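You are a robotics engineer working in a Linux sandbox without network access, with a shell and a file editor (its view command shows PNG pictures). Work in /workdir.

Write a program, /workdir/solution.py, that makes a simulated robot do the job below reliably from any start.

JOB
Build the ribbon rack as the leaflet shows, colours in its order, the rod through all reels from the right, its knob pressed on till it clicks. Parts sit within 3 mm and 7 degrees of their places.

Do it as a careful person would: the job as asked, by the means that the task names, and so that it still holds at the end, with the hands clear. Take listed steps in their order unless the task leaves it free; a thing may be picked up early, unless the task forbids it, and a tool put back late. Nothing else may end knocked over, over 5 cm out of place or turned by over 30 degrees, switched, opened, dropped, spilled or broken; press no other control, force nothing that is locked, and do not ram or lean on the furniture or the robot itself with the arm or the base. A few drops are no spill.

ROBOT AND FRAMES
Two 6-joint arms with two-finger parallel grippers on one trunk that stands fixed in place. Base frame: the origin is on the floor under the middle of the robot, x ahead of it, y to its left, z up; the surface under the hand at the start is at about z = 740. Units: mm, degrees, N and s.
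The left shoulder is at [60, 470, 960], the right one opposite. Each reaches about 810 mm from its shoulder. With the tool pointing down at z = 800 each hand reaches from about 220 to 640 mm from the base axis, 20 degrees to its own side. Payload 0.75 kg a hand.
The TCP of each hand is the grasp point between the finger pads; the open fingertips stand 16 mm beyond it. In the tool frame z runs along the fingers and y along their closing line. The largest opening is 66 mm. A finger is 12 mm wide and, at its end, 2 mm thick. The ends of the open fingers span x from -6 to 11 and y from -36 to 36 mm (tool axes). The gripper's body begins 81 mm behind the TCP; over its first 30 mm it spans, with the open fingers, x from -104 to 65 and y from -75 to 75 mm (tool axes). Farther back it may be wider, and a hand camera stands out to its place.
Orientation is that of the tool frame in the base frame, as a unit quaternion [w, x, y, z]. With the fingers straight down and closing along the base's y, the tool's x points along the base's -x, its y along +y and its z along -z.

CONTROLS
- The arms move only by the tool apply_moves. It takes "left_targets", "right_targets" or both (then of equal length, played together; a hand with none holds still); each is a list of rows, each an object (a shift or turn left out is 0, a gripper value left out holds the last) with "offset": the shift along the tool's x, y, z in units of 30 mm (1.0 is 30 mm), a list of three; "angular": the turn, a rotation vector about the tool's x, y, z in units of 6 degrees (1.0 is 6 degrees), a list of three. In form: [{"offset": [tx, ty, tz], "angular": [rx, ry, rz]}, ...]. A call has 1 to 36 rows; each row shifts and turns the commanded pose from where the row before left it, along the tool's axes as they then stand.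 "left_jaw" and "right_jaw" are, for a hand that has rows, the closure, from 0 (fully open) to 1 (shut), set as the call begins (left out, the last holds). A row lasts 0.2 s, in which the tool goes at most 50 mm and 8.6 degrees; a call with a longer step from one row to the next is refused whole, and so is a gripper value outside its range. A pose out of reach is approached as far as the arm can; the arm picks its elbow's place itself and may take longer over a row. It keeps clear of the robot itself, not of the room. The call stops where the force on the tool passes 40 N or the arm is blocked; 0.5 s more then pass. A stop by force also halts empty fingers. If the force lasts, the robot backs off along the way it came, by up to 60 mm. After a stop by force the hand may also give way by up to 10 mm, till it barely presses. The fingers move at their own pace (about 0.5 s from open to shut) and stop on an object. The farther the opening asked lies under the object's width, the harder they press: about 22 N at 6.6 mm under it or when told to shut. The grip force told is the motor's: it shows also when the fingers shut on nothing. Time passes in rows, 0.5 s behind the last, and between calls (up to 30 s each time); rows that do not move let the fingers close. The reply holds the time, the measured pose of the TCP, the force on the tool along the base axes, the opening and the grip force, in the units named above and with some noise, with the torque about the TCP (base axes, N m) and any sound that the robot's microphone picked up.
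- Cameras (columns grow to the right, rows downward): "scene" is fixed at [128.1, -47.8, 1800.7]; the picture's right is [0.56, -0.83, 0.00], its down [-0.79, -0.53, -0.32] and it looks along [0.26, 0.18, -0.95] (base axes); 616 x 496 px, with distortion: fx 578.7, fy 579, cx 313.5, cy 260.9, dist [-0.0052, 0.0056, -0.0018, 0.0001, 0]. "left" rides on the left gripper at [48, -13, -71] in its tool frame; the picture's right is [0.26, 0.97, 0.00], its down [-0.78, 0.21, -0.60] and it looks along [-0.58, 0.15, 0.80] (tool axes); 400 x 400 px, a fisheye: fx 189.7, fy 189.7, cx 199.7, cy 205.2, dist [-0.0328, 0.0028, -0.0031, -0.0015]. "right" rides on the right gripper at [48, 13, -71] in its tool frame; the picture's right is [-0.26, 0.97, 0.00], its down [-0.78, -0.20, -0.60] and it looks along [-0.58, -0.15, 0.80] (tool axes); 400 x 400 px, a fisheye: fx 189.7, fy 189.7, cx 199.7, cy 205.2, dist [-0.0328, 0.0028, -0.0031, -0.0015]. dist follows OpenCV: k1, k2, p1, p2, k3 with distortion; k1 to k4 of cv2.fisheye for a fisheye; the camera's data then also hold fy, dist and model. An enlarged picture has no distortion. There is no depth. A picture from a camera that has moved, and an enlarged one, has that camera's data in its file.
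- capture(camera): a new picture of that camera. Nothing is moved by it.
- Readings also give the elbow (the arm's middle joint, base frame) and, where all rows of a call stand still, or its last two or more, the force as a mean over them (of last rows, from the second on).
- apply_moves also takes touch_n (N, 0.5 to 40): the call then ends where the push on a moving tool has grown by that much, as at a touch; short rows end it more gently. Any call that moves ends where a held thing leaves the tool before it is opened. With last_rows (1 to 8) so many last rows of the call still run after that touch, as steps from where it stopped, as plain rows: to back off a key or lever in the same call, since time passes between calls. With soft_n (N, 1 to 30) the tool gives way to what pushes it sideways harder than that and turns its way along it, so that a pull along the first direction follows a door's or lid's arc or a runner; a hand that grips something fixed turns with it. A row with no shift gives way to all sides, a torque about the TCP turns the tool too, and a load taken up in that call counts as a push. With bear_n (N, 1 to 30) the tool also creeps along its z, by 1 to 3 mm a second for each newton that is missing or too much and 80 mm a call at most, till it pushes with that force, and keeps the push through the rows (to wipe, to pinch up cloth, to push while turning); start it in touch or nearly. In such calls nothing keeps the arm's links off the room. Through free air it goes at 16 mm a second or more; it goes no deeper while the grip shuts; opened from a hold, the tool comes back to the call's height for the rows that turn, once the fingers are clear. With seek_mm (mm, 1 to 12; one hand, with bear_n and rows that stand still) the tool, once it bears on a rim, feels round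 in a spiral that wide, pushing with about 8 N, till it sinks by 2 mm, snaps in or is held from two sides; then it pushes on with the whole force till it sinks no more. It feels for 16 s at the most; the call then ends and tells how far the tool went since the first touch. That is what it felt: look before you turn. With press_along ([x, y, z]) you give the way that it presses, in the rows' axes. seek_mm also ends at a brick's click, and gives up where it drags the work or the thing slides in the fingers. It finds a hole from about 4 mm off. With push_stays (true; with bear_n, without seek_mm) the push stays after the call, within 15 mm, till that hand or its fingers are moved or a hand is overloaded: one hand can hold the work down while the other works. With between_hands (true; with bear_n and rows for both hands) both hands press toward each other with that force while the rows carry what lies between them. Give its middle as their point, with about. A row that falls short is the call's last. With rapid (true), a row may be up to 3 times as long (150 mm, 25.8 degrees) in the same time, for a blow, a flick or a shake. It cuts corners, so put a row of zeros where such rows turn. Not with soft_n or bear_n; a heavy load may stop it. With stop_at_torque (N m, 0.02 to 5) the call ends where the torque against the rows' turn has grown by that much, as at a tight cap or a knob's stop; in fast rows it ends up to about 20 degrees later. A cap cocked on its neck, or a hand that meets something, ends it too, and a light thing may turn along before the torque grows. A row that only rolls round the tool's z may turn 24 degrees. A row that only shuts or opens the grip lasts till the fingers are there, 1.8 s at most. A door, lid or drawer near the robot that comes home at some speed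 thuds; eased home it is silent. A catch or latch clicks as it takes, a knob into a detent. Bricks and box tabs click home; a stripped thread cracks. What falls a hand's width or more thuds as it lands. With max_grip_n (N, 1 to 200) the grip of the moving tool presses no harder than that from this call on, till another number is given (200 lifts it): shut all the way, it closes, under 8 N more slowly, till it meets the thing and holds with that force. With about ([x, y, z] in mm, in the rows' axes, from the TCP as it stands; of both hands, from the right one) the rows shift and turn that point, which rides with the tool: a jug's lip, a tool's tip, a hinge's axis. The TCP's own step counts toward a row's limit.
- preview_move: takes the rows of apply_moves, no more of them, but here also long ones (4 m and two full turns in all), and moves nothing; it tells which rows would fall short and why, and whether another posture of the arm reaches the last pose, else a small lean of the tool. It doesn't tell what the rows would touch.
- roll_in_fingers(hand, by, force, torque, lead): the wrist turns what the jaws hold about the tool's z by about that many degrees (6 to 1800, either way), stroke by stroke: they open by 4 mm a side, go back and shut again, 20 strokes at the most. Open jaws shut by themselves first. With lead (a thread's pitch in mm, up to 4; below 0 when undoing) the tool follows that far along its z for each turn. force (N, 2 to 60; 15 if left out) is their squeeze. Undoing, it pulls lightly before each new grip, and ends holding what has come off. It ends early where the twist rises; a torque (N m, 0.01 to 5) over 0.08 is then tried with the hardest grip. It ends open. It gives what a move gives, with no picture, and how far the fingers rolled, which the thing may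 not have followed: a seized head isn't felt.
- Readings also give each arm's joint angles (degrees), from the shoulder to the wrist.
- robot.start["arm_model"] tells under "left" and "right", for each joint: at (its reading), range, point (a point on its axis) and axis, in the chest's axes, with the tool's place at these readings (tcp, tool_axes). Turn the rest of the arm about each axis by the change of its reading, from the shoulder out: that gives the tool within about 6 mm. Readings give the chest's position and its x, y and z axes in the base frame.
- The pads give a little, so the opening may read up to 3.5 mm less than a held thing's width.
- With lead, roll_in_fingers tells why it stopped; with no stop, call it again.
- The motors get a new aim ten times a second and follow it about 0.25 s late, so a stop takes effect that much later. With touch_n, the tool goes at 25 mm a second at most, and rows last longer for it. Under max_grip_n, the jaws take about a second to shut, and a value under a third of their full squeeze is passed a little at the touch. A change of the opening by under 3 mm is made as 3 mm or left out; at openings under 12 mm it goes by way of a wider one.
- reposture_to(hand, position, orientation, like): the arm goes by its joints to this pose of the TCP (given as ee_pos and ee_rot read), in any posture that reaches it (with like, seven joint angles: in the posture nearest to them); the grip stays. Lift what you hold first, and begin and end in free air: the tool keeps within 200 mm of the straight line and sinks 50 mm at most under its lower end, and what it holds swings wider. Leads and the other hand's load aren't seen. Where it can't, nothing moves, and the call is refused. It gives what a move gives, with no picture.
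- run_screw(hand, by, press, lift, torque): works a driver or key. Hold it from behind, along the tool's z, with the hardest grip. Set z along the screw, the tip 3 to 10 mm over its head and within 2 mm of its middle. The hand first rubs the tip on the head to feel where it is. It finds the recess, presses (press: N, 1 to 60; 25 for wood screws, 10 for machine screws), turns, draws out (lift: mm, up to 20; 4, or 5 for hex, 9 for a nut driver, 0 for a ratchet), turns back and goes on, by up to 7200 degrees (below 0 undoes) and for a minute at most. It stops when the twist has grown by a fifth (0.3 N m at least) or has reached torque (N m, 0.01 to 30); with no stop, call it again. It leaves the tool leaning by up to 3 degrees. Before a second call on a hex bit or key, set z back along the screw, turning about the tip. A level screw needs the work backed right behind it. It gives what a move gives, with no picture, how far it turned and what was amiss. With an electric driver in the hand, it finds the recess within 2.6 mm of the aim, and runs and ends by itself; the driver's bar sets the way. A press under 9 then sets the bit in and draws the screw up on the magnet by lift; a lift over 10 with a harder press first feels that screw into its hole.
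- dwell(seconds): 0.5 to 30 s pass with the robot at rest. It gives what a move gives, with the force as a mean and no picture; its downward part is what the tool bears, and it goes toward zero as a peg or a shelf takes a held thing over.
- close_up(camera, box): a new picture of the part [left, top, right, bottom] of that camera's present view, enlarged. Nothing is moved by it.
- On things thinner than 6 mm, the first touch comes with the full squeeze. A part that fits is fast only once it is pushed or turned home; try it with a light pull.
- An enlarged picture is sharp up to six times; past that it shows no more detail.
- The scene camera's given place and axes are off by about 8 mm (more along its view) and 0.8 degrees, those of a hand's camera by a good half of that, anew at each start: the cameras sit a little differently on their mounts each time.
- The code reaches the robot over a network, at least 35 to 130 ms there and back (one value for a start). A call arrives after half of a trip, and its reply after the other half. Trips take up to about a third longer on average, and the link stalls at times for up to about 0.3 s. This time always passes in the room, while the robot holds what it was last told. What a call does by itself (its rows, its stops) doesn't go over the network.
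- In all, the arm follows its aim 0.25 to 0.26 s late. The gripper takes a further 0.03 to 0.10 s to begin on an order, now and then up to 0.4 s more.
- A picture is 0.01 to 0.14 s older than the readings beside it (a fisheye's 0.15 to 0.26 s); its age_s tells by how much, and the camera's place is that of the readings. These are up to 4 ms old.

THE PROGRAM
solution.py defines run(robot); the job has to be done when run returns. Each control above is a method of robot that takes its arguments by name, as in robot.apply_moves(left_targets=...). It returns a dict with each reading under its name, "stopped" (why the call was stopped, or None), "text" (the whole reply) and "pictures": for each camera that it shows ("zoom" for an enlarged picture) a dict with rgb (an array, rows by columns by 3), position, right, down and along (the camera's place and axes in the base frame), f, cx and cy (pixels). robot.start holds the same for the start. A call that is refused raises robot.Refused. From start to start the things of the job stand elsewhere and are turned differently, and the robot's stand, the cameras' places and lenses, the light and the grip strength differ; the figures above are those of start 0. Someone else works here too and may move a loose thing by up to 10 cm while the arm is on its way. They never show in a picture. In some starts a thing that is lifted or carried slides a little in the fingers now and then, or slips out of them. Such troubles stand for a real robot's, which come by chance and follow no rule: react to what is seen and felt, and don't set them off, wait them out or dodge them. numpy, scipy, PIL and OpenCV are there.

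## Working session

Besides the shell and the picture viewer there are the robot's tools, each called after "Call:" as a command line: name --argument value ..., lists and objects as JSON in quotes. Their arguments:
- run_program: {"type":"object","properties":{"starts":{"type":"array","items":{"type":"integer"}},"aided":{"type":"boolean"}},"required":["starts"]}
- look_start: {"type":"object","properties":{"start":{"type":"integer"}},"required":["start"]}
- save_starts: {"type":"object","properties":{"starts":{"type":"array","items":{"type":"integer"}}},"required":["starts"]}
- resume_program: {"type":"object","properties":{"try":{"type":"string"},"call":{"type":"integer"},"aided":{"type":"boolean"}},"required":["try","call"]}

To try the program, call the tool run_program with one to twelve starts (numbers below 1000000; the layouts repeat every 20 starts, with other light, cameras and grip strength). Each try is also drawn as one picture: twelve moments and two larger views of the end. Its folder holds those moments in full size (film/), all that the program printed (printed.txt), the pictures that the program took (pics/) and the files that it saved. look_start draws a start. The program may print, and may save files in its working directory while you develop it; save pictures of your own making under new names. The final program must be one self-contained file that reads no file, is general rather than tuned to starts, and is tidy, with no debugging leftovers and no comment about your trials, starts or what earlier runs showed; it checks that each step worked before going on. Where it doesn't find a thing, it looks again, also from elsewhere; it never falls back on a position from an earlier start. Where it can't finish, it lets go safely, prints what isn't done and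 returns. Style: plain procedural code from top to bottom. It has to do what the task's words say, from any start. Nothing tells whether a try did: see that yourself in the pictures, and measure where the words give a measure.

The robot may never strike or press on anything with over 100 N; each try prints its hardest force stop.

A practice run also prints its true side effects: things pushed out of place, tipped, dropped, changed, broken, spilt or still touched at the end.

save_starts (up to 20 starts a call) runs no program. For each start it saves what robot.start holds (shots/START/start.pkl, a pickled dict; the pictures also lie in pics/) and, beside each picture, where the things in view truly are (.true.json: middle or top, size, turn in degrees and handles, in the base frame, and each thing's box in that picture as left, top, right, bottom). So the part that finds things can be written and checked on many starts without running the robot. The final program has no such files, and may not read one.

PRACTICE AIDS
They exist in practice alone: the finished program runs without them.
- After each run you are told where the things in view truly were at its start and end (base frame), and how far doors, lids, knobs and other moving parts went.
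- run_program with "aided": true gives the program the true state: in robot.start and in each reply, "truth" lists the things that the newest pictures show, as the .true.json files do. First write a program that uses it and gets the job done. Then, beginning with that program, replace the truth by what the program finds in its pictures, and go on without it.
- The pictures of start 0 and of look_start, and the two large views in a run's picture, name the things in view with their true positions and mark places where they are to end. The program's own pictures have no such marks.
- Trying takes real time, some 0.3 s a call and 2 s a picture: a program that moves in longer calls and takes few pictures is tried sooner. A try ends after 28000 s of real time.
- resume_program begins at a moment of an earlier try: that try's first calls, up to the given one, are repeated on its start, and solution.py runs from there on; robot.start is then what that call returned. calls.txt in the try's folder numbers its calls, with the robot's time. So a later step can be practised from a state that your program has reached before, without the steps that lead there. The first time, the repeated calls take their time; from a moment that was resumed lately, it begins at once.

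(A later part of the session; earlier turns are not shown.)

```bash
cd /workdir/dev; cat src/geo.py src/shape.py src/parts.py
```

```text
import numpy as np
import cv2
from scipy.optimize import linear_sum_assignment
from scipy.spatial import ConvexHull

SIDE = {"left": 1.0, "right": -1.0}
SHOULDER = {hand: np.array([60.0, 470.0 * side, 960.0]) for hand, side in SIDE.items()}
UPPER_ARM = np.array([59.6, 0.0, 300.0])
FOREARM = 300.0
ARM_REACH = np.linalg.norm(UPPER_ARM) + FOREARM
HAND = 199.7
JOINT_RANGE = np.radians([[-175, 175], [-104, 70], [2, 178], [-175, 175], [-105, 126], [-175, 175]])
EX, EY, EZ = np.eye(3)


def unit(v):
    v = np.asarray(v, float)
    return v / np.linalg.norm(v)


def rot(v):
    """Rotation matrix of a rotation vector (radians)."""
    return cv2.Rodrigues(np.asarray(v, float))[0]


def rotvec(R):
    angle = np.arccos(np.clip((np.trace(R) - 1) / 2, -1, 1))
    if angle > 3.0:
        return cv2.Rodrigues(np.ascontiguousarray(R))[0].ravel()
    v = np.array([R[2, 1] - R[1, 2], R[0, 2] - R[2, 0], R[1, 0] - R[0, 1]]) / 2
    return v if angle < 1e-6 else v * angle / np.sin(angle)


def pose(p=(0, 0, 0), R=None):
    T = np.eye(4)
    T[:3, 3] = p
    if R is not None:
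        T[:3, :3] = R
    return T


def turn(axis, degrees):
    return pose(R=rot(np.asarray(axis, float) * np.radians(degrees)))


def shift(x=0.0, y=0.0, z=0.0):
    return pose((x, y, z))


def inv(T):
    return pose(-T[:3, :3].T @ T[:3, 3], T[:3, :3].T)


def apply(T, points):
    return np.asarray(points, float) @ T[:3, :3].T + T[:3, 3]


def small(d):
    """Pose of six numbers: a shift (mm) and a rotation vector (radians)."""
    return pose(d[:3], rot(d[3:]))


def six(T):
    return np.concatenate([T[:3, 3], rotvec(T[:3, :3])])


def yaw_of(T):
    return np.degrees(np.arctan2(T[1, 0], T[0, 0]))


def wrap(degrees):
    return (degrees + 180) % 360 - 180


def from_quat(q):
    w, x, y, z = unit(q)
    return np.array([[1 - 2 * (y * y + z * z), 2 * (x * y - w * z), 2 * (x * z + w * y)],
                     [2 * (x * y + w * z), 1 - 2 * (x * x + z * z), 2 * (y * z - w * x)],
                     [2 * (x * z - w * y), 2 * (y * z + w * x), 1 - 2 * (x * x + y * y)]])


def to_quat(R):
    v = rotvec(R)
    angle = np.linalg.norm(v)
    return [float(np.cos(angle / 2))] + [float(c) for c in v / max(angle, 1e-9) * np.sin(angle / 2)]


def about_y(a):
    return np.array([[np.cos(a), 0, np.sin(a)], [0, 1, 0], [-np.sin(a), 0, np.cos(a)]])


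def about_z(a):
    return np.array([[np.cos(a), -np.sin(a), 0], [np.sin(a), np.cos(a), 0], [0, 0, 1]])


def chain(hand, q):
    """Tool pose at the joint angles q, with a point on each joint's axis and the axes."""
    shoulder = SHOULDER[hand]
    R1 = about_z(q[0]) @ about_y(q[1])
    elbow = shoulder + R1 @ UPPER_ARM
    R2 = R1 @ about_y(q[2])
    wrist = elbow + R2[:, 2] * FOREARM
    R4 = R2 @ about_z(q[3]) @ about_y(q[4])
    R5 = R4 @ about_z(q[5])
    points = np.array([shoulder, shoulder, elbow, wrist, wrist, wrist])
    axes = np.array([EZ, R1[:, 1], R1[:, 1], R2[:, 2], R4[:, 1], R4[:, 2]])
    return pose(wrist + R5[:, 2] * HAND, R5), points, axes


def joints_for(hand, T):
    """Joint angles (elbow up, wrist bent down) for a tool pose, and the reach left over in mm."""
    w = T[:3, 3] - T[:3, 2] * HAND - SHOULDER[hand]
    upper = np.linalg.norm(UPPER_ARM)
    crook = np.arctan2(UPPER_ARM[0], UPPER_ARM[2])
    d = np.linalg.norm(w)
    bend = np.arccos(np.clip((d * d - upper ** 2 - FOREARM ** 2) / (2 * upper * FOREARM), -1, 1))
    lean = np.arctan2(np.hypot(w[0], w[1]), w[2]) - np.arctan2(FOREARM * np.sin(bend), upper + FOREARM * np.cos(bend))
    q = [np.arctan2(w[1], w[0]), lean - crook, bend + crook]
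    W = (about_z(q[0]) @ about_y(q[1] + q[2])).T @ T[:3, :3]
    q += [np.arctan2(W[1, 2], W[0, 2]), np.arccos(np.clip(W[2, 2], -1, 1)), np.arctan2(W[2, 1], -W[2, 0])]
    return np.array(q), ARM_REACH - d


# ---------------------------------------------------------------- shapes of the parts
# A shape holds points along its edges (with their directions), convex solids that hide what is
# behind them, and round sides, whose outline depends on the view.

def new_shape():
    return {"points": np.zeros((0, 3)), "tangents": np.zeros((0, 3)), "grooves": np.zeros(0, bool),
            "solids": [], "corners": np.zeros((0, 3)), "rounds": []}


def add_line(shape, corners, closed=False, step=3.0, groove=False):
    corners = np.asarray(corners, float)
    if closed:
        corners = np.vstack([corners, corners[:1]])
    for a, b in zip(corners[:-1], corners[1:]):
        n = max(1, int(np.linalg.norm(b - a) / step))
        shape["points"] = np.vstack([shape["points"], a + (b - a) * ((np.arange(n) + 0.5) / n)[:, None]])
        shape["tangents"] = np.vstack([shape["tangents"], np.tile(unit(b - a), (n, 1))])
        shape["grooves"] = np.append(shape["grooves"], [groove] * n)


def ring(x, y, z, radius, n=32):
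    a = np.arange(n) * 2 * np.pi / n
    return np.column_stack([np.full(n, x), y + radius * np.cos(a), z + radius * np.sin(a)])


def add_ring(shape, x, y, z, radius, n=32):
    add_line(shape, ring(x, y, z, radius / np.cos(np.pi / n), n), closed=True, step=99)


def add_solid(shape, corners):
    planes = np.unique(ConvexHull(corners).equations.round(5), axis=0)
    centre = np.mean(corners, axis=0)
    shape["corners"] = np.vstack([shape["corners"], corners])
    shape["solids"].append((planes, centre, np.linalg.norm(np.asarray(corners) - centre, axis=1).max()))


def box_corners(xs, ys, zs):
    return np.array([[x, y, z] for x in xs for y in ys for z in zs], float)


def level_frame(xs, ys, z):
    return [[xs[0], ys[0], z], [xs[1], ys[0], z], [xs[1], ys[1], z], [xs[0], ys[1], z]]


def add_box(shape, xs, ys, zs, foot=False, step=3.0):
    add_solid(shape, box_corners(xs, ys, zs))
    add_line(shape, level_frame(xs, ys, zs[1]), True, step)
    if foot:
        add_line(shape, level_frame(xs, ys, zs[0]), True, step)
    for x in xs:
        for y in ys:
            add_line(shape, [[x, y, zs[0]], [x, y, zs[1]]], step=step)


def add_round(shape, x0, x1, r0, r1=None):
    r1 = r0 if r1 is None else r1
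    shape["rounds"].append((x0, x1, r0, r1, np.zeros(3)))
    add_solid(shape, np.vstack([ring(x0, 0, 0, r0, 16), ring(x1, 0, 0, r1, 16)]))


def joined(parts):
    """One shape of several, each given with the place of its origin."""
    shape = new_shape()
    for part, at in parts:
        for key, offset in (("points", at), ("corners", at), ("tangents", 0), ("grooves", False)):
            shape[key] = np.concatenate([shape[key], part[key] + offset])
        shape["rounds"] += [(*sizes, origin + at) for *sizes, origin in part["rounds"]]
        shape["solids"] += [(planes - np.outer(planes[:, :3] @ at, [0, 0, 0, 1]), centre + at, radius)
                            for planes, centre, radius in part["solids"]]
    return shape


def outline(shape, eye):
    """Edge points, directions and groove marks of a shape as seen from eye (in the shape's frame)."""
    points, tangents, grooves = [shape["points"]], [shape["tangents"]], [shape["grooves"]]
    for x0, x1, r0, r1, origin in shape["rounds"]:
        ex, ey, ez = eye - origin
        cosine = (r0 + (r1 - r0) / (x1 - x0) * (ex - x0)) / max(np.hypot(ey, ez), 1e-6)
        if abs(cosine) < 0.98:
            n = max(min(6, int(abs(x1 - x0)) + 1), int(abs(x1 - x0) / 2.5))
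            t = ((np.arange(n) + 0.5) / n)[:, None]
            for a in np.arctan2(ez, ey) + np.array([-1, 1]) * np.arccos(cosine):
                p, q = np.array([[x, r * np.cos(a), r * np.sin(a)] for x, r in ((x0, r0), (x1, r1))])
                points.append(origin + p + (q - p) * t)
                tangents.append(np.tile(unit(q - p), (n, 1)))
                grooves.append(np.zeros(n, bool))
    return np.vstack(points), np.vstack(tangents), np.concatenate(grooves)


def hidden(points, eye, solids, grown=-0.25):
    """Which points are hidden from eye by the solids, each grown by so many mm."""
    rays = points - eye
    lengths = np.linalg.norm(rays, axis=1)
    result = np.zeros(len(points), bool)
    for planes, centre, radius in solids:
        along = rays @ (centre - eye) / lengths
        near = np.flatnonzero((np.sum((centre - eye) ** 2) - along ** 2 < (radius + abs(grown)) ** 2) & ~result)
        if len(near):
            rate = rays[near] @ planes[:, :3].T
            t = (grown - planes[:, :3] @ eye - planes[:, 3]) / np.where(np.abs(rate) < 1e-9, 1e-9, rate)
            first = np.where(rate <= -1e-9, t, 0).max(axis=1)
            last = np.where(rate > -1e-9, t, 1).min(axis=1)
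            result[near] = first < last
    return result


# The rack's frame: origin under the middle of the base, x to the right, y to the back, z up.
# Every part has the same axes as it has in the finished rack.

TABLE = 740.0
WORKTOP = np.array([(x, y, TABLE) for x in range(190, 660, 5) for y in range(-480, 580, 5)])
WORKTOP_CELLS = (94, 212)
BASE_TOP = 18.0
SLOT_FLOOR = 8.0
END_X = (-80.0, 80.0)
DIVIDER_X = (-46.5, -15.5, 15.5, 46.5)
BAY_X = (-62.0, -31.0, 0.0, 31.0, 62.0)
ROD_Y = 10.0
HOLE_Z = 44.5
REEL_Z = 48.8
NOTCH_Y = -32.0
NOTCH_Z = 64.0
ROD_LENGTH = 184.0
REELS = ["reel %d" % k for k in range(5)]
PINCH = np.array([3.2, 0.0, 11.0])
ROD_Z = SLOT_FLOOR + HOLE_Z
SEAT = {"end 0": shift(END_X[0], 0, SLOT_FLOOR), "end 1": shift(END_X[1], 0, SLOT_FLOOR),
        **{"divider %d" % k: shift(x, ROD_Y, SLOT_FLOOR) for k, x in enumerate(DIVIDER_X)},
        **{name: shift(x, ROD_Y, REEL_Z) for name, x in zip(REELS, BAY_X)},
        "rod": shift(84.5, ROD_Y, ROD_Z), "knob": shift(-95, ROD_Y, ROD_Z),
        "bar": shift(0, NOTCH_Y, SLOT_FLOOR + NOTCH_Z + 6)}


def base_shape():
    shape = new_shape()
    slots = sorted([(x, 4.87, -46.8, 46.8) for x in END_X] + [(x, 2.3, -20.9, 40.9) for x in DIVIDER_X])
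    add_solid(shape, box_corners((-99.6, 99.6), (-57.6, 57.6), (0, SLOT_FLOOR)))
    add_line(shape, level_frame((-100, 100), (-58, 58), BASE_TOP - 1), True)
    add_line(shape, level_frame((-99.6, 99.6), (-57.6, 57.6), 0), True)
    walls = [-100] + [x + k * half for x, half, _, _ in slots for k in (-1, 1)] + [100]
    for xs in zip(walls[::2], walls[1::2]):
        add_solid(shape, box_corners(xs, (-58, 58), (0, BASE_TOP - 1)))
    for x, half, front, back in slots:
        add_line(shape, level_frame((x - half, x + half), (front, back), BASE_TOP - 1), True)
        for ys in ((-58, front), (back, 58)):
            add_solid(shape, box_corners((x - half - 1, x + half + 1), ys, (0, BASE_TOP - 1)))
            for side in (x - half - 0.6, x + half + 0.6):
                add_line(shape, [[side, ys[0] + 1, BASE_TOP], [side, ys[1] - 1, BASE_TOP]], groove=True)
    for x in BAY_X:
        for y in (ROD_Y - 18, ROD_Y + 18):
            add_box(shape, (x - 12.2, x + 12.2), (y - 3, y + 3), (BASE_TOP - 1, 23.5))
    return shape


def plate_shape(half, profile, pieces, hole_y):
    shape = new_shape()
    for x in (-half, half):
        add_line(shape, [(x, y, z) for y, z in profile], True, 2.0)
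        add_ring(shape, x, hole_y, HOLE_Z, 4.85, 12)
    for piece in pieces:
        add_solid(shape, [(x, y, z) for x in (-half, half) for y, z in piece])
    for y, z in profile:
        if z == 0 or len(pieces) > 1:
            add_line(shape, [(-half, y, z), (half, y, z)], step=1.3)
    return shape


def end_shape():
    back = [(46, 0), (46, 62), (41, 72), (32, 76), (-23.5, 76), (-25.5, 74)]
    notch = [(-25.5, NOTCH_Z), (-38.5, NOTCH_Z)]
    horn = [(-38.5, 74), (-40.5, 76), (-46, 76), (-46, 0)]
    pieces = [back + [(-25.5, 0)], notch + [(-46, 0), (46, 0)], horn + [(-38.5, 0)]]
    return plate_shape(4.5, back + notch + horn, pieces, ROD_Y)


def divider_shape():
    profile = [(-30, 0), (30, 0)] + [(30 * np.cos(a), 49.4 + 23.7 * np.sin(a)) for a in np.linspace(0, np.pi, 17)]
    return plate_shape(2.0, profile, [profile], 0.0)


def reel_shape():
    shape = new_shape()
    add_round(shape, -10.3, 10.3, 27.5)
    for k in (-1, 1):
        add_round(shape, 10.3 * k, 12 * k, 29)
        for x, radius, n in ((12, 29, 64), (10.3, 29, 64), (10.2, 27.6, 48), (12, 20.9, 40), (12, 11, 24), (12, 6.35, 12)):
            add_ring(shape, k * x, 0, 0, radius, n)
    return shape


def rod_shape():
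    """The origin is where the shaft meets the head; the tip points along -x."""
    shape = new_shape()
    add_round(shape, 6 - ROD_LENGTH, 0, 4)
    add_round(shape, -ROD_LENGTH, 6 - ROD_LENGTH, 1.6, 4)
    add_round(shape, 0.3, 17.6, 12)
    for x, radius, n in ((-ROD_LENGTH, 1.6, 8), (0.3, 11.7, 32), (17.6, 11.7, 32)):
        add_ring(shape, x, 0, 0, radius, n)
    return shape


def knob_shape():
    """The hole opens along +x."""
    shape = new_shape()
    add_round(shape, -8.8, 9.5, 12)
    add_round(shape, -10, -8.8, 10.8, 12)
    for x, radius in ((-10, 10.8), (-8.8, 12), (9.5, 12)):
        add_ring(shape, x, 0, 0, radius, 40)
    add_ring(shape, 9.5, 0, 0, 4.5, 16)
    return shape


def bar_shape():
    shape = new_shape()
    add_box(shape, (-94.8, 94.8), (-5.8, 5.8), (-5.8, 5.8), foot=True, step=2.0)
    return shape


def stand_shape():
    shape = new_shape()
    add_box(shape, (-120, 120), (-40, 40), (0, 6), foot=True)
    for xs in ((-120, -105), (-95, -62.8), (-57.2, -22.8), (-17.2, 17.2), (22.8, 57.2), (62.8, 95), (105, 120)):
        add_box(shape, xs, (-40, 40), (6, 18.5))
    return shape


def cradle_shape():
    shape = new_shape()
    add_box(shape, (-135, 135), (-30, 30), (0, 5.5), foot=True)
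    for ys in ((-23, -15), (15, 23)):
        add_box(shape, (-130, 130), ys, (5.5, 12.8))
    return shape


def rest_shape():
    shape = new_shape()
    add_box(shape, (-60, 60), (-55, 55), (0, 4), foot=True)
    for xs in ((-55, -45), (45, 55)):
        add_box(shape, xs, (-55, 55), (4, 15.7))
    return shape


def on_leaflet(across, up):
    return np.array([across, 0.53 * up, 0.848 * up])


def leaflet_shape():
    shape = new_shape()
    sheet = [on_leaflet(across, up) for across, up in ((-212.5, 0), (212.5, 0), (212.5, 298), (-212.5, 298))]
    add_line(shape, sheet, True, 6.0)
    add_solid(shape, np.vstack([sheet, sheet + 2 * EY]))
    return shape


def finger_shape(width):
    """Both fingers in the tool's frame, at an opening."""
    shape = new_shape()
    for k in (-1, 1):
        near, far, outer, near_root, far_root, outer_root = np.array([
            [8.45, 0.2, 16.1], [-1.95, 0.2, 16.1], [8.45, 1.1, 16.1],
            [18.75, 6.1, -40], [-21.6, 5.5, -40], [18.75, 28.2, -40]]) * [1, k, 1] + [0, k * width / 2, 0]
        for edge in ((near, far), (near, near_root), (far, far_root), (outer, outer_root)):
            add_line(shape, edge, step=2.0)
        add_solid(shape, [near, far, outer, near_root, far_root, outer_root,
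                          far + outer - near, far_root + outer_root - near_root])
        add_solid(shape, box_corners((-30, 26), k * (width / 2 + np.array([6.5, 33])), (-80, -41)))
    return shape


SHAPES = {"base": base_shape(), "end": end_shape(), "divider": divider_shape(), "reel": reel_shape(),
          "rod": rod_shape(), "knob": knob_shape(), "bar": bar_shape(), "stand": stand_shape(),
          "cradle": cradle_shape(), "rest": rest_shape(), "leaflet": leaflet_shape()}


def kind_of(name):
    return name.split()[0]


def shape_of(name):
    return SHAPES[kind_of(name)]
```

```bash
cd /workdir/dev; cat src/fit.py src/belief.py src/room.py
```

```text
# ---------------------------------------------------------------- fitting shapes to pictures

def camera_pose(picture):
    U, _, V = np.linalg.svd(np.array([picture["right"], picture["down"], picture["along"]]).T)
    return pose(picture["position"], U @ V)


def project(lens, points):
    """Pixels of points given in the camera's frame."""
    points = np.asarray(points, float)
    if lens.get("model") == "fisheye":
        r = np.hypot(points[..., 0], points[..., 1]) + 1e-9
        t = np.arctan2(r, points[..., 2])
        k = lens["dist"]
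        scale = t * (1 + k[0] * t ** 2 + k[1] * t ** 4 + k[2] * t ** 6 + k[3] * t ** 8) / r
    else:
        scale = 1 / np.maximum(points[..., 2], 1e-3)
    return points[..., :2] * (scale * lens["f"])[..., None] + [lens["cx"], lens["cy"]]


def prepare(picture):
    """A picture with the slopes of its brightness and of its two colour differences."""
    view = {k: picture[k] for k in ("rgb", "f", "cx", "cy", "model", "dist") if k in picture}
    rgb = picture["rgb"].astype(np.float32)
    logs = np.log(cv2.GaussianBlur(rgb, (0, 0), 0.8) + 0.25 * np.median(rgb) + 4)
    red, green, blue = cv2.split(logs)
    layers = cv2.merge([(red + green + blue) / 3, 1.3 * (red - green), 0.9 * ((red + green) / 2 - blue)])
    view["dx"] = cv2.Sobel(layers, cv2.CV_32F, 1, 0, scale=1 / 8)
    view["dy"] = cv2.Sobel(layers, cv2.CV_32F, 0, 1, scale=1 / 8)
    view["light"], view["layers"] = layers[..., 0].copy(), layers
    view["grain"] = max(float(np.median(np.linalg.norm(view["dx"], axis=2))), 0.002)
    return view


def sample(image, pixels):
    pixels = pixels.astype(np.float32)
    return cv2.remap(image, pixels[..., 0], pixels[..., 1], cv2.INTER_LINEAR, borderMode=cv2.BORDER_REPLICATE)


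def in_picture(view, pixels, margin=3):
    height, width = view["rgb"].shape[:2]
    return np.all((pixels > margin) & (pixels < np.array([width, height]) - 1 - margin), axis=-1)


def visible_edges(view, shape, T, others):
    """The edge points of a shape at T (camera frame) that show, given other (shape, pose, margin)s."""
    eye = inv(T)[:3, 3]
    points, tangents, grooves = outline(shape, eye)
    seen = apply(T, points)
    keep = (seen[:, 2] > 15) & in_picture(view, project(view, seen))
    keep[keep] = ~hidden(points[keep], eye, shape["solids"])
    for other, place, margin in others:
        back = inv(place)
        keep[keep] = ~hidden(apply(back, seen[keep]), back[:3, 3], other["solids"], margin)
    return points[keep], tangents[keep], grooves[keep]


def linearise(view, T, points, tangents):
    """Pixels of edge points, the edges' normals there, and the pixels' change with the shape's six numbers."""
    seen = apply(T, points)
    pixels = project(view, seen)
    by_axis = np.stack([project(view, seen + 0.01 * T[:3, k]) - pixels for k in range(3)], axis=2) * 100
    along = np.einsum("nij,nj->ni", by_axis, tangents)
    normals = along[:, ::-1] * [1, -1] / (np.linalg.norm(along, axis=1, keepdims=True) + 1e-9)
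    return pixels, normals, np.concatenate([by_axis, np.cross(points[:, None, :], by_axis)], axis=2)


def edge_candidates(view, pixels, normals, grooves, reach):
    """Offsets along each normal of the four strongest edges (or dark lines) nearby, and their strengths."""
    steps = np.arange(-reach - 1, reach + 1.01, 0.5)
    across = normals[:, ::-1] * [1, -1]
    at = pixels[:, None, :] + steps[None, :, None] * normals[:, None, :]
    lanes = [at + k * across[:, None, :] for k in (-1.5, 0, 1.5)]
    dx, dy = (sum(sample(view[name], lane) for lane in lanes) / 3 for name in ("dx", "dy"))
    response = np.linalg.norm(dx * normals[:, None, :1] + dy * normals[:, None, 1:], axis=2)
    response -= np.linalg.norm(dx * across[:, None, :1] + dy * across[:, None, 1:], axis=2)
    if grooves.any():
        line, side = at[grooves], 2.0 * normals[grooves][:, None, :]
        left, middle, right = (sample(view["light"], line + k * side) for k in (-1, 0, 1))
        response[grooves] = ((left + right) / 2 - middle - 0.25 * np.abs(left - right)) / 2
    before, here, after = response[:, :-2], response[:, 1:-1], response[:, 2:]
    peaks = np.where((here > before) & (here >= after), here, 0)
    offsets = steps[1:-1] + 0.25 * (before - after) / np.minimum(before - 2 * here + after, -1e-9)
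    best = np.argsort(-peaks, axis=1)[:, :4]
    excess = np.maximum(np.take_along_axis(peaks, best, 1) - 1.2 * view["grain"], 0)
    return np.clip(np.take_along_axis(offsets, best, 1), -reach - 2, reach + 2), excess / (excess + 0.02)


def edge_maps(view, blur, masks=(1,) * 8):
    """For eight directions, how near each pixel is to an edge with that normal."""
    maps = []
    for a, mask in zip(np.arange(8) * np.pi / 8, masks):
        c, s = np.float32(np.cos(a)), np.float32(np.sin(a))
        response = np.linalg.norm(view["dx"] * c + view["dy"] * s, axis=2)
        response -= np.linalg.norm(view["dy"] * c - view["dx"] * s, axis=2) + 1.5 * view["grain"]
        response = np.maximum(response, 0) * mask
        response = cv2.dilate(response / (response + np.float32(0.025)), np.ones((blur, blur), np.uint8))
        maps.append(cv2.GaussianBlur(response, (0, 0), blur / 2))
    return np.array(maps)


def direction_bins(normals):
    return np.round(np.arctan2(normals[:, 1], normals[:, 0]) * 8 / np.pi).astype(int) % 8


def search_pose(sights, spread):
    """The few changes of pose within the spread (a covariance) that lay most edge points on edges."""
    rng = np.random.default_rng(0)
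    root = np.linalg.cholesky(spread)
    picked = []
    for view, pixels, normals, change in sights:
        some = rng.permutation(len(pixels))[:250]
        picked.append((view, pixels[some], direction_bins(normals[some]), change[some] @ root))
    moves = np.vstack([change.reshape(-1, 6) for _, _, _, change in picked])
    power, ways = np.linalg.eigh(2 * moves.T @ moves / len(moves))
    sizes = np.sqrt(np.maximum(power, 1e-9))
    if sizes.max() < 1.5:
        return [np.zeros(6)]
    tries = 1.25 * rng.standard_normal((3000, 6)) * np.minimum(1, sizes / 4) @ ways.T
    for blur in (7, 5, 3, 3):
        score = np.zeros(len(tries))
        for view, pixels, bins, change in picked:
            if blur not in view:
                view[blur] = edge_maps(view, blur)
            maps = view[blur]
            at = np.rint(pixels[:, :, None] + change @ tries.T).astype(int)
            score += maps[bins[:, None], np.clip(at[:, 1], 0, maps.shape[1] - 1),
                          np.clip(at[:, 0], 0, maps.shape[2] - 1)].sum(axis=0)
        score = score / (len(moves) / 2) - 0.002 * np.sum(tries ** 2, axis=1)
        ranked, kept = tries[np.argsort(-score)[:400]], []
        while len(ranked) and len(kept) < 12:
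            kept.append(ranked[0])
            ranked = ranked[np.linalg.norm((ranked - ranked[0]) @ ways * sizes, axis=1) > 1.5 * blur]
        jitter = rng.standard_normal((len(kept), 120, 6)) * np.minimum(0.6, 0.45 * blur / sizes) @ ways.T
        tries = np.vstack([kept, (np.array(kept)[:, None, :] + jitter).reshape(-1, 6)])
    return [root @ k for k in kept[:3]]


def refine_pose(views, shape, T0, spread, others, start):
    """Pulls a shape onto the edges in the pictures. The pose is T0 @ small(change), in the camera's frame."""
    change, stiffness = start.copy(), np.linalg.inv(spread)
    for reach, widths in ((6, (3.0, 2.2, 1.6, 1.2)), (3, (1.2, 0.9, 0.7, 0.6, 0.6))):
        T = T0 @ small(change)
        rows, offsets, strengths = [], [], []
        for view in views:
            points, tangents, grooves = visible_edges(view, shape, T, others)
            if len(points):
                pixels, normals, by_pose = linearise(view, T, points, tangents)
                found = edge_candidates(view, pixels, normals, grooves, reach)
                rows.append(np.einsum("ni,nij->nj", normals, by_pose))
                offsets.append(found[0])
                strengths.append(found[1])
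        if sum(len(r) for r in rows) < 12:
            return None
        rows, offsets, strengths = np.vstack(rows), np.vstack(offsets), np.vstack(strengths)
        step = np.zeros(6)
        for width in widths:
            misses = offsets - (rows @ step)[:, None]
            shares = strengths * np.exp(-0.5 * (misses / width) ** 2)
            total = shares.sum(axis=1)
            weights = total / (total + 0.15) / (EDGE_NOISE ** 2 * max(1, len(rows) / 150))
            targets = (shares * offsets).sum(axis=1) / (total + 1e-12)
            info = rows.T @ (rows * weights[:, None])
            step = np.linalg.solve(info + stiffness, rows.T @ (weights * targets) - stiffness @ change)
        change = six(small(change) @ small(step))
    support = (strengths * np.exp(-0.5 * (offsets - (rows @ step)[:, None]) ** 2)).max(axis=1)
    return {"pose": T0 @ small(change), "change": change, "info": info, "count": len(rows),
            "match": float(support.mean()), "odd": float(change @ stiffness @ change)}


def fit_shape(views, shape, T0, spread, others=(), aside=np.inf):
    """Best pose of a shape near T0 (camera frame) in pictures taken from one place, or None.
    It is sought no farther than about aside (mm) across the line of sight."""
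    sights = []
    for view in views:
        points, tangents, _ = visible_edges(view, shape, T0, others)
        if len(points):
            sights.append((view,) + linearise(view, T0, points, tangents))
    if sum(len(s[1]) for s in sights) < 12:
        return None
    ray, narrow = unit(inv(T0)[:3, 3]), np.linalg.inv(spread)
    narrow[:3, :3] += (np.eye(3) - np.outer(ray, ray)) / aside ** 2
    fits = [refine_pose(views, shape, T0, spread, others, start) for start in search_pose(sights, np.linalg.inv(narrow))]
    return max((f for f in fits if f), key=lambda f: f["match"] - 0.002 * f["odd"], default=None)


EDGE_NOISE = 1.0


# ---------------------------------------------------------------- what is known, and how well
# One Kalman filter holds the poses of the things, of the cameras on their mounts, and the errors of
# the joints' readings. Each entry has six numbers and hangs on a parent (None: the room).

def spread_of(mm, degrees):
    return np.diag(np.concatenate([np.ones(3) * mm, np.ones(3) * np.radians(degrees)]) ** 2)


def seen_from(T):
    """Turns six numbers of a small move in an outer frame into those in the frame T."""
    R, p = T[:3, :3], T[:3, 3]
    return np.block([[R.T, R.T @ np.cross(p, np.eye(3))], [np.zeros((3, 3)), R.T]])


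def upright_spread(T, across, up, tip, spin, about=(0, 0, 0)):
    """Spread of a pose T, given across and along the room's vertical (mm and degrees)."""
    A = seen_from(pose(R=T[:3, :3]) @ pose(-np.asarray(about)))
    return A @ spread_of([across, across, up], [tip, tip, spin]) @ A.T


def believe(w, name, value, spread, parent=None):
    if name not in w["rows"]:
        w["rows"][name] = np.arange(6) + len(w["cov"])
        w["cov"] = np.pad(w["cov"], (0, 6))
    rows = w["rows"][name]
    w["cov"][rows, :] = w["cov"][:, rows] = 0
    w["value"][name], w["parent"][name] = value, parent
    loosen(w, name, spread)


def loosen(w, name, spread):
    w["cov"][np.ix_(w["rows"][name], w["rows"][name])] += spread


def nudged(value, change):
    return value + change if value.ndim == 1 else value @ small(change)


def where(w, name):
    """The pose in the room of a thing, a camera or a hand's tool."""
    if name is None:
        return np.eye(4)
    if name in SIDE:
        return chain(name, w["joints"][name] + w["value"][name + " joints"])[0] @ w["value"][name]
    return where(w, w["parent"][name]) @ w["value"][name]


def between(w, a, b):
    return inv(where(w, a)) @ where(w, b)


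def lineage(w, name):
    if name is None:
        return []
    return [name, name + " joints"] if name in SIDE else [name] + lineage(w, w["parent"][name])


def sensitivity(w, a, b):
    """How the pose of b, seen from a, changes with the filter's numbers."""
    back = between(w, b, a)
    J = np.zeros((6, len(w["cov"])))
    for name in set(lineage(w, a)) ^ set(lineage(w, b)):
        value = w["value"][name]
        for row, step in zip(w["rows"][name], np.eye(6) * 1e-4):
            w["value"][name] = nudged(value, step)
            J[:, row] = six(back @ between(w, a, b)) / 1e-4
        w["value"][name] = value
    return J


def absorb(w, J, spread, fit):
    """Takes a fitted pose into the filter."""
    gain = w["cov"] @ J.T @ np.linalg.inv(spread)
    change = gain @ fit["change"]
    w["cov"] -= gain @ (spread - np.linalg.inv(np.linalg.inv(spread) + fit["info"])) @ gain.T
    w["cov"] = (w["cov"] + w["cov"].T) / 2
    for name, rows in w["rows"].items():
        w["value"][name] = nudged(w["value"][name], change[rows])


def forget(w, name):
    """Leaves a thing, and all that stands on it, out of the known things."""
    w["things"] = [other for other in w["things"] if name not in (other, w["parent"][other])]


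def hang(w, name, parent, value, spread):
    believe(w, name, value, spread, parent)
    w["things"] = [other for other in w["things"] if other != name] + [name]


ARM_SLACK = spread_of(1.0, 0.3)
FIT_ERROR = spread_of(0.15, 0.1)


def take_reading(w, hand, T):
    """Notes a tool's pose as read. The arm's remaining error is forgotten as the arm moves on."""
    moved = six(inv(w["read"].get(hand, T)) @ T)
    w["read"][hand], w["joints"][hand] = T, joints_for(hand, T)[0]
    kept = np.exp(-np.linalg.norm(moved[:3]) / 200 - np.linalg.norm(moved[3:]) / 0.8)
    rows = w["rows"][hand]
    w["cov"][rows, :] *= kept
    w["cov"][:, rows] *= kept
    w["value"][hand] = small(kept * six(w["value"][hand]))
    loosen(w, hand, (1 - kept ** 2) * ARM_SLACK)


def take_reply(w, reply):
    w["reply"] = reply
    w["clicked"] |= any(sound in reply["text"].partition("heard:")[2] for sound in ("snap", "click"))
    for hand in SIDE:
        take_reading(w, hand, pose(reply[hand + "_ee_pos"], from_quat(reply[hand + "_ee_rot"])))


def new_world(robot):
    start = robot.start
    w = {"robot": robot, "rows": {}, "value": {}, "parent": {}, "cov": np.zeros((0, 0)), "things": [],
         "read": {}, "joints": {}, "aim": {}, "mount": {}, "lens": start["pictures"], "calibrated": [], "colour": {},
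         "lost": [], "clicked": False}
    believe(w, "scene camera", camera_pose(start["pictures"]["scene"]), spread_of([4, 4, 8], 0.5))
    for hand in SIDE:
        believe(w, hand, np.eye(4), ARM_SLACK)
        believe(w, hand + " joints", np.zeros(6), np.diag(np.radians([0.7, 0.7, 0.8, 2.5, 2.2, 4.5]) ** 2))
    take_reply(w, start)
    for hand in SIDE:
        w["mount"][hand] = inv(w["read"][hand]) @ camera_pose(start["pictures"][hand])
        believe(w, hand + " camera", w["mount"][hand], spread_of([3.5, 3.5, 5], 0.4), hand)
    return w


# ---------------------------------------------------------------- looking

def opening(w, hand):
    return w["reply"][hand + "_grip_width"]


def corners_of(w, name):
    return apply(where(w, name), shape_of(name)["corners"])


def snap(w, camera, points, margin=0.06):
    """An enlarged picture that covers the points, as far as the camera sees them."""
    lens = w["lens"][camera]
    seen = apply(inv(where(w, camera + " camera")), points)
    slopes = np.clip(seen[:, :2] / np.maximum(seen[:, 2:], 10), -1.1, 1.1)
    height, width = lens["rgb"].shape[:2]
    half = (slopes.max(axis=0) - slopes.min(axis=0)) / 2 + margin
    half = max(half[0] / width, half[1] / height, 0.09 / lens["f"]) * np.array([width, height])
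    middle = (slopes.max(axis=0) + slopes.min(axis=0)) / 2
    window = np.clip(middle + half * np.array([[-1, -1], [1, -1], [1, 1], [-1, 1]]), -1.15, 1.15)
    a, b, c, d = project(lens, np.column_stack([window, np.ones(4)]))
    left, top = np.clip([max(a[0], d[0]), max(a[1], b[1])], 0, [width - 30, height - 30])
    right, bottom = np.clip([min(b[0], c[0]), min(c[1], d[1])], [left + 24, top + 24], [width, height])
    reply = w["robot"].close_up(camera=camera, box=[int(left), int(top), int(right), int(bottom)])
    picture = reply["pictures"]["zoom"]
    if camera in SIDE:
        w["mount"][camera] = w["mount"][camera] @ small(0.1 * six(inv(w["read"][camera] @ w["mount"][camera]) @ camera_pose(picture)))
        take_reading(w, camera, camera_pose(picture) @ inv(w["mount"][camera]))
    return prepare(picture)


def screens(w, camera, but):
    """All that may stand between a camera and a thing."""
    back = inv(where(w, camera + " camera"))
    found = [(shape_of(name), back @ where(w, name), 0.4) for name in w["things"] if name != but]
    return found + [(finger_shape(opening(w, hand)), back @ where(w, hand), 0.8) for hand in SIDE if hand != but]


def match(w, camera, views, name, shape=None, aside=np.inf):
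    """Fits a thing, or a hand's fingers, to pictures just taken."""
    J = sensitivity(w, camera + " camera", name)
    spread = J @ w["cov"] @ J.T + FIT_ERROR
    shape = shape or (finger_shape(opening(w, name)) if name in SIDE else shape_of(name))
    fit = fit_shape(views, shape, between(w, camera + " camera", name), spread, screens(w, camera, name), aside)
    return fit and dict(fit, J=J, spread=spread)


def observe(w, camera, views, name, least=0.35, shape=None, aside=np.inf):
    """Updates the filter from what pictures just taken show of a thing. Tells whether it was there."""
    fit = match(w, camera, views, name, shape, aside)
    if fit is None or fit["match"] < least:
        return False
    absorb(w, fit["J"], fit["spread"], fit)
    return True


# ---------------------------------------------------------------- keeping clear of things

def hull_of(corners, step=3.5):
    """A convex body: its planes, points along its edges, and the middle and half size of its box."""
    hull = ConvexHull(corners)
    skin = [corners[hull.vertices]]
    for face, others in enumerate(hull.neighbors):
        for other in others:
            if other > face and hull.equations[face, :3] @ hull.equations[other, :3] < 0.9999:
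                a, b = corners[np.intersect1d(hull.simplices[face], hull.simplices[other])]
                skin.append(np.linspace(a, b, int(np.linalg.norm(b - a) / step) + 2)[1:-1])
    centre = (corners.min(axis=0) + corners.max(axis=0)) / 2
    return {"planes": np.unique(hull.equations.round(5), axis=0), "skin": np.vstack(skin), "centre": centre,
            "half": corners.max(axis=0) - centre}


BODIES = {kind: hull_of(shape["corners"]) for kind, shape in SHAPES.items()}
BODIES["base"] = hull_of(box_corners((-100, 100), (-58, 58), (0, BASE_TOP)))
FINGERS = [hull_of(corners) for corners in np.split(finger_shape(0)["corners"], 4)]
WRIST = [hull_of(box_corners(*sides)) for sides in (
    ((-28, 28), (-76, 76), (-108, -76)), ((28, 66), (-27, 27), (-92, -61)),
    ((-106, -28), (-25, 25), (-142, -81)), ((-38, 38), (-38, 38), (-225, -108)))]
ROBOT = [(hull_of(box_corners((0, 182), (-620, 620), (780, 836)), 10), np.eye(4))] + [
    (hull_of(np.vstack([ring(x, 0, 0, 85, 8) for x in (-20, 130)]), 10), shift(*at) @ turn(EY, 90)) for at in SHOULDER.values()]


def body_of(name):
    return BODIES[kind_of(name)]


def middle_of(w, name):
    return apply(where(w, name), body_of(name)["centre"])


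def gripper(T, width):
    """The bodies of a gripper, each with its pose."""
    return [(b, T @ shift(y=np.sign(b["centre"][1]) * width / 2)) for b in FINGERS] + [(b, T) for b in WRIST]


def held(w, hand):
    return next((name for name in w["things"] if w["parent"][name] == hand), None)


def load_of(w, hand, T, width=None):
    """The bodies that move with a hand."""
    name = held(w, hand)
    bodies = gripper(T, opening(w, hand) if width is None else width)
    return bodies + [(body_of(name), T @ w["value"][name])] if name else bodies


def standing(w, but=()):
    """The bodies of the robot's platform and of the things that no hand holds."""
    return ROBOT + [(body_of(name), where(w, name)) for name in w["things"] if name not in but and w["parent"][name] not in SIDE]


def other_hand(hand):
    return "right" if hand == "left" else "left"


def in_the_way(w, hand, but=()):
    other = other_hand(hand)
    return standing(w, but) + load_of(w, other, where(w, other))


def gap(movers, others, enough=30.0):
    """About the least distance between two sets of bodies; below 0 where they overlap."""
    if not others:
        return enough
    centres = np.array([apply(T, body["centre"]) for body, T in others])
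    halves = np.array([np.abs(T[:3, :3]) @ body["half"] for body, T in others])
    for a, A in movers:
        apart = (np.abs(centres - apply(A, a["centre"])) - halves - np.abs(A[:3, :3]) @ a["half"]).max(axis=1)
        for k in np.flatnonzero(apart < enough):
            b, B = others[k]
            T = inv(B) @ A
            depths = apply(T, a["skin"]) @ b["planes"][:, :3].T + b["planes"][:, 3]
            if depths.min(axis=0).max() < enough:
                back = apply(inv(T), b["skin"]) @ a["planes"][:, :3].T + a["planes"][:, 3]
                enough = min(enough, depths.max(axis=1).min(), back.max(axis=1).min())
    return enough


def over_table(movers):
    return min((body["skin"] @ T[2, :3]).min() + T[2, 3] for body, T in movers) - TABLE
```

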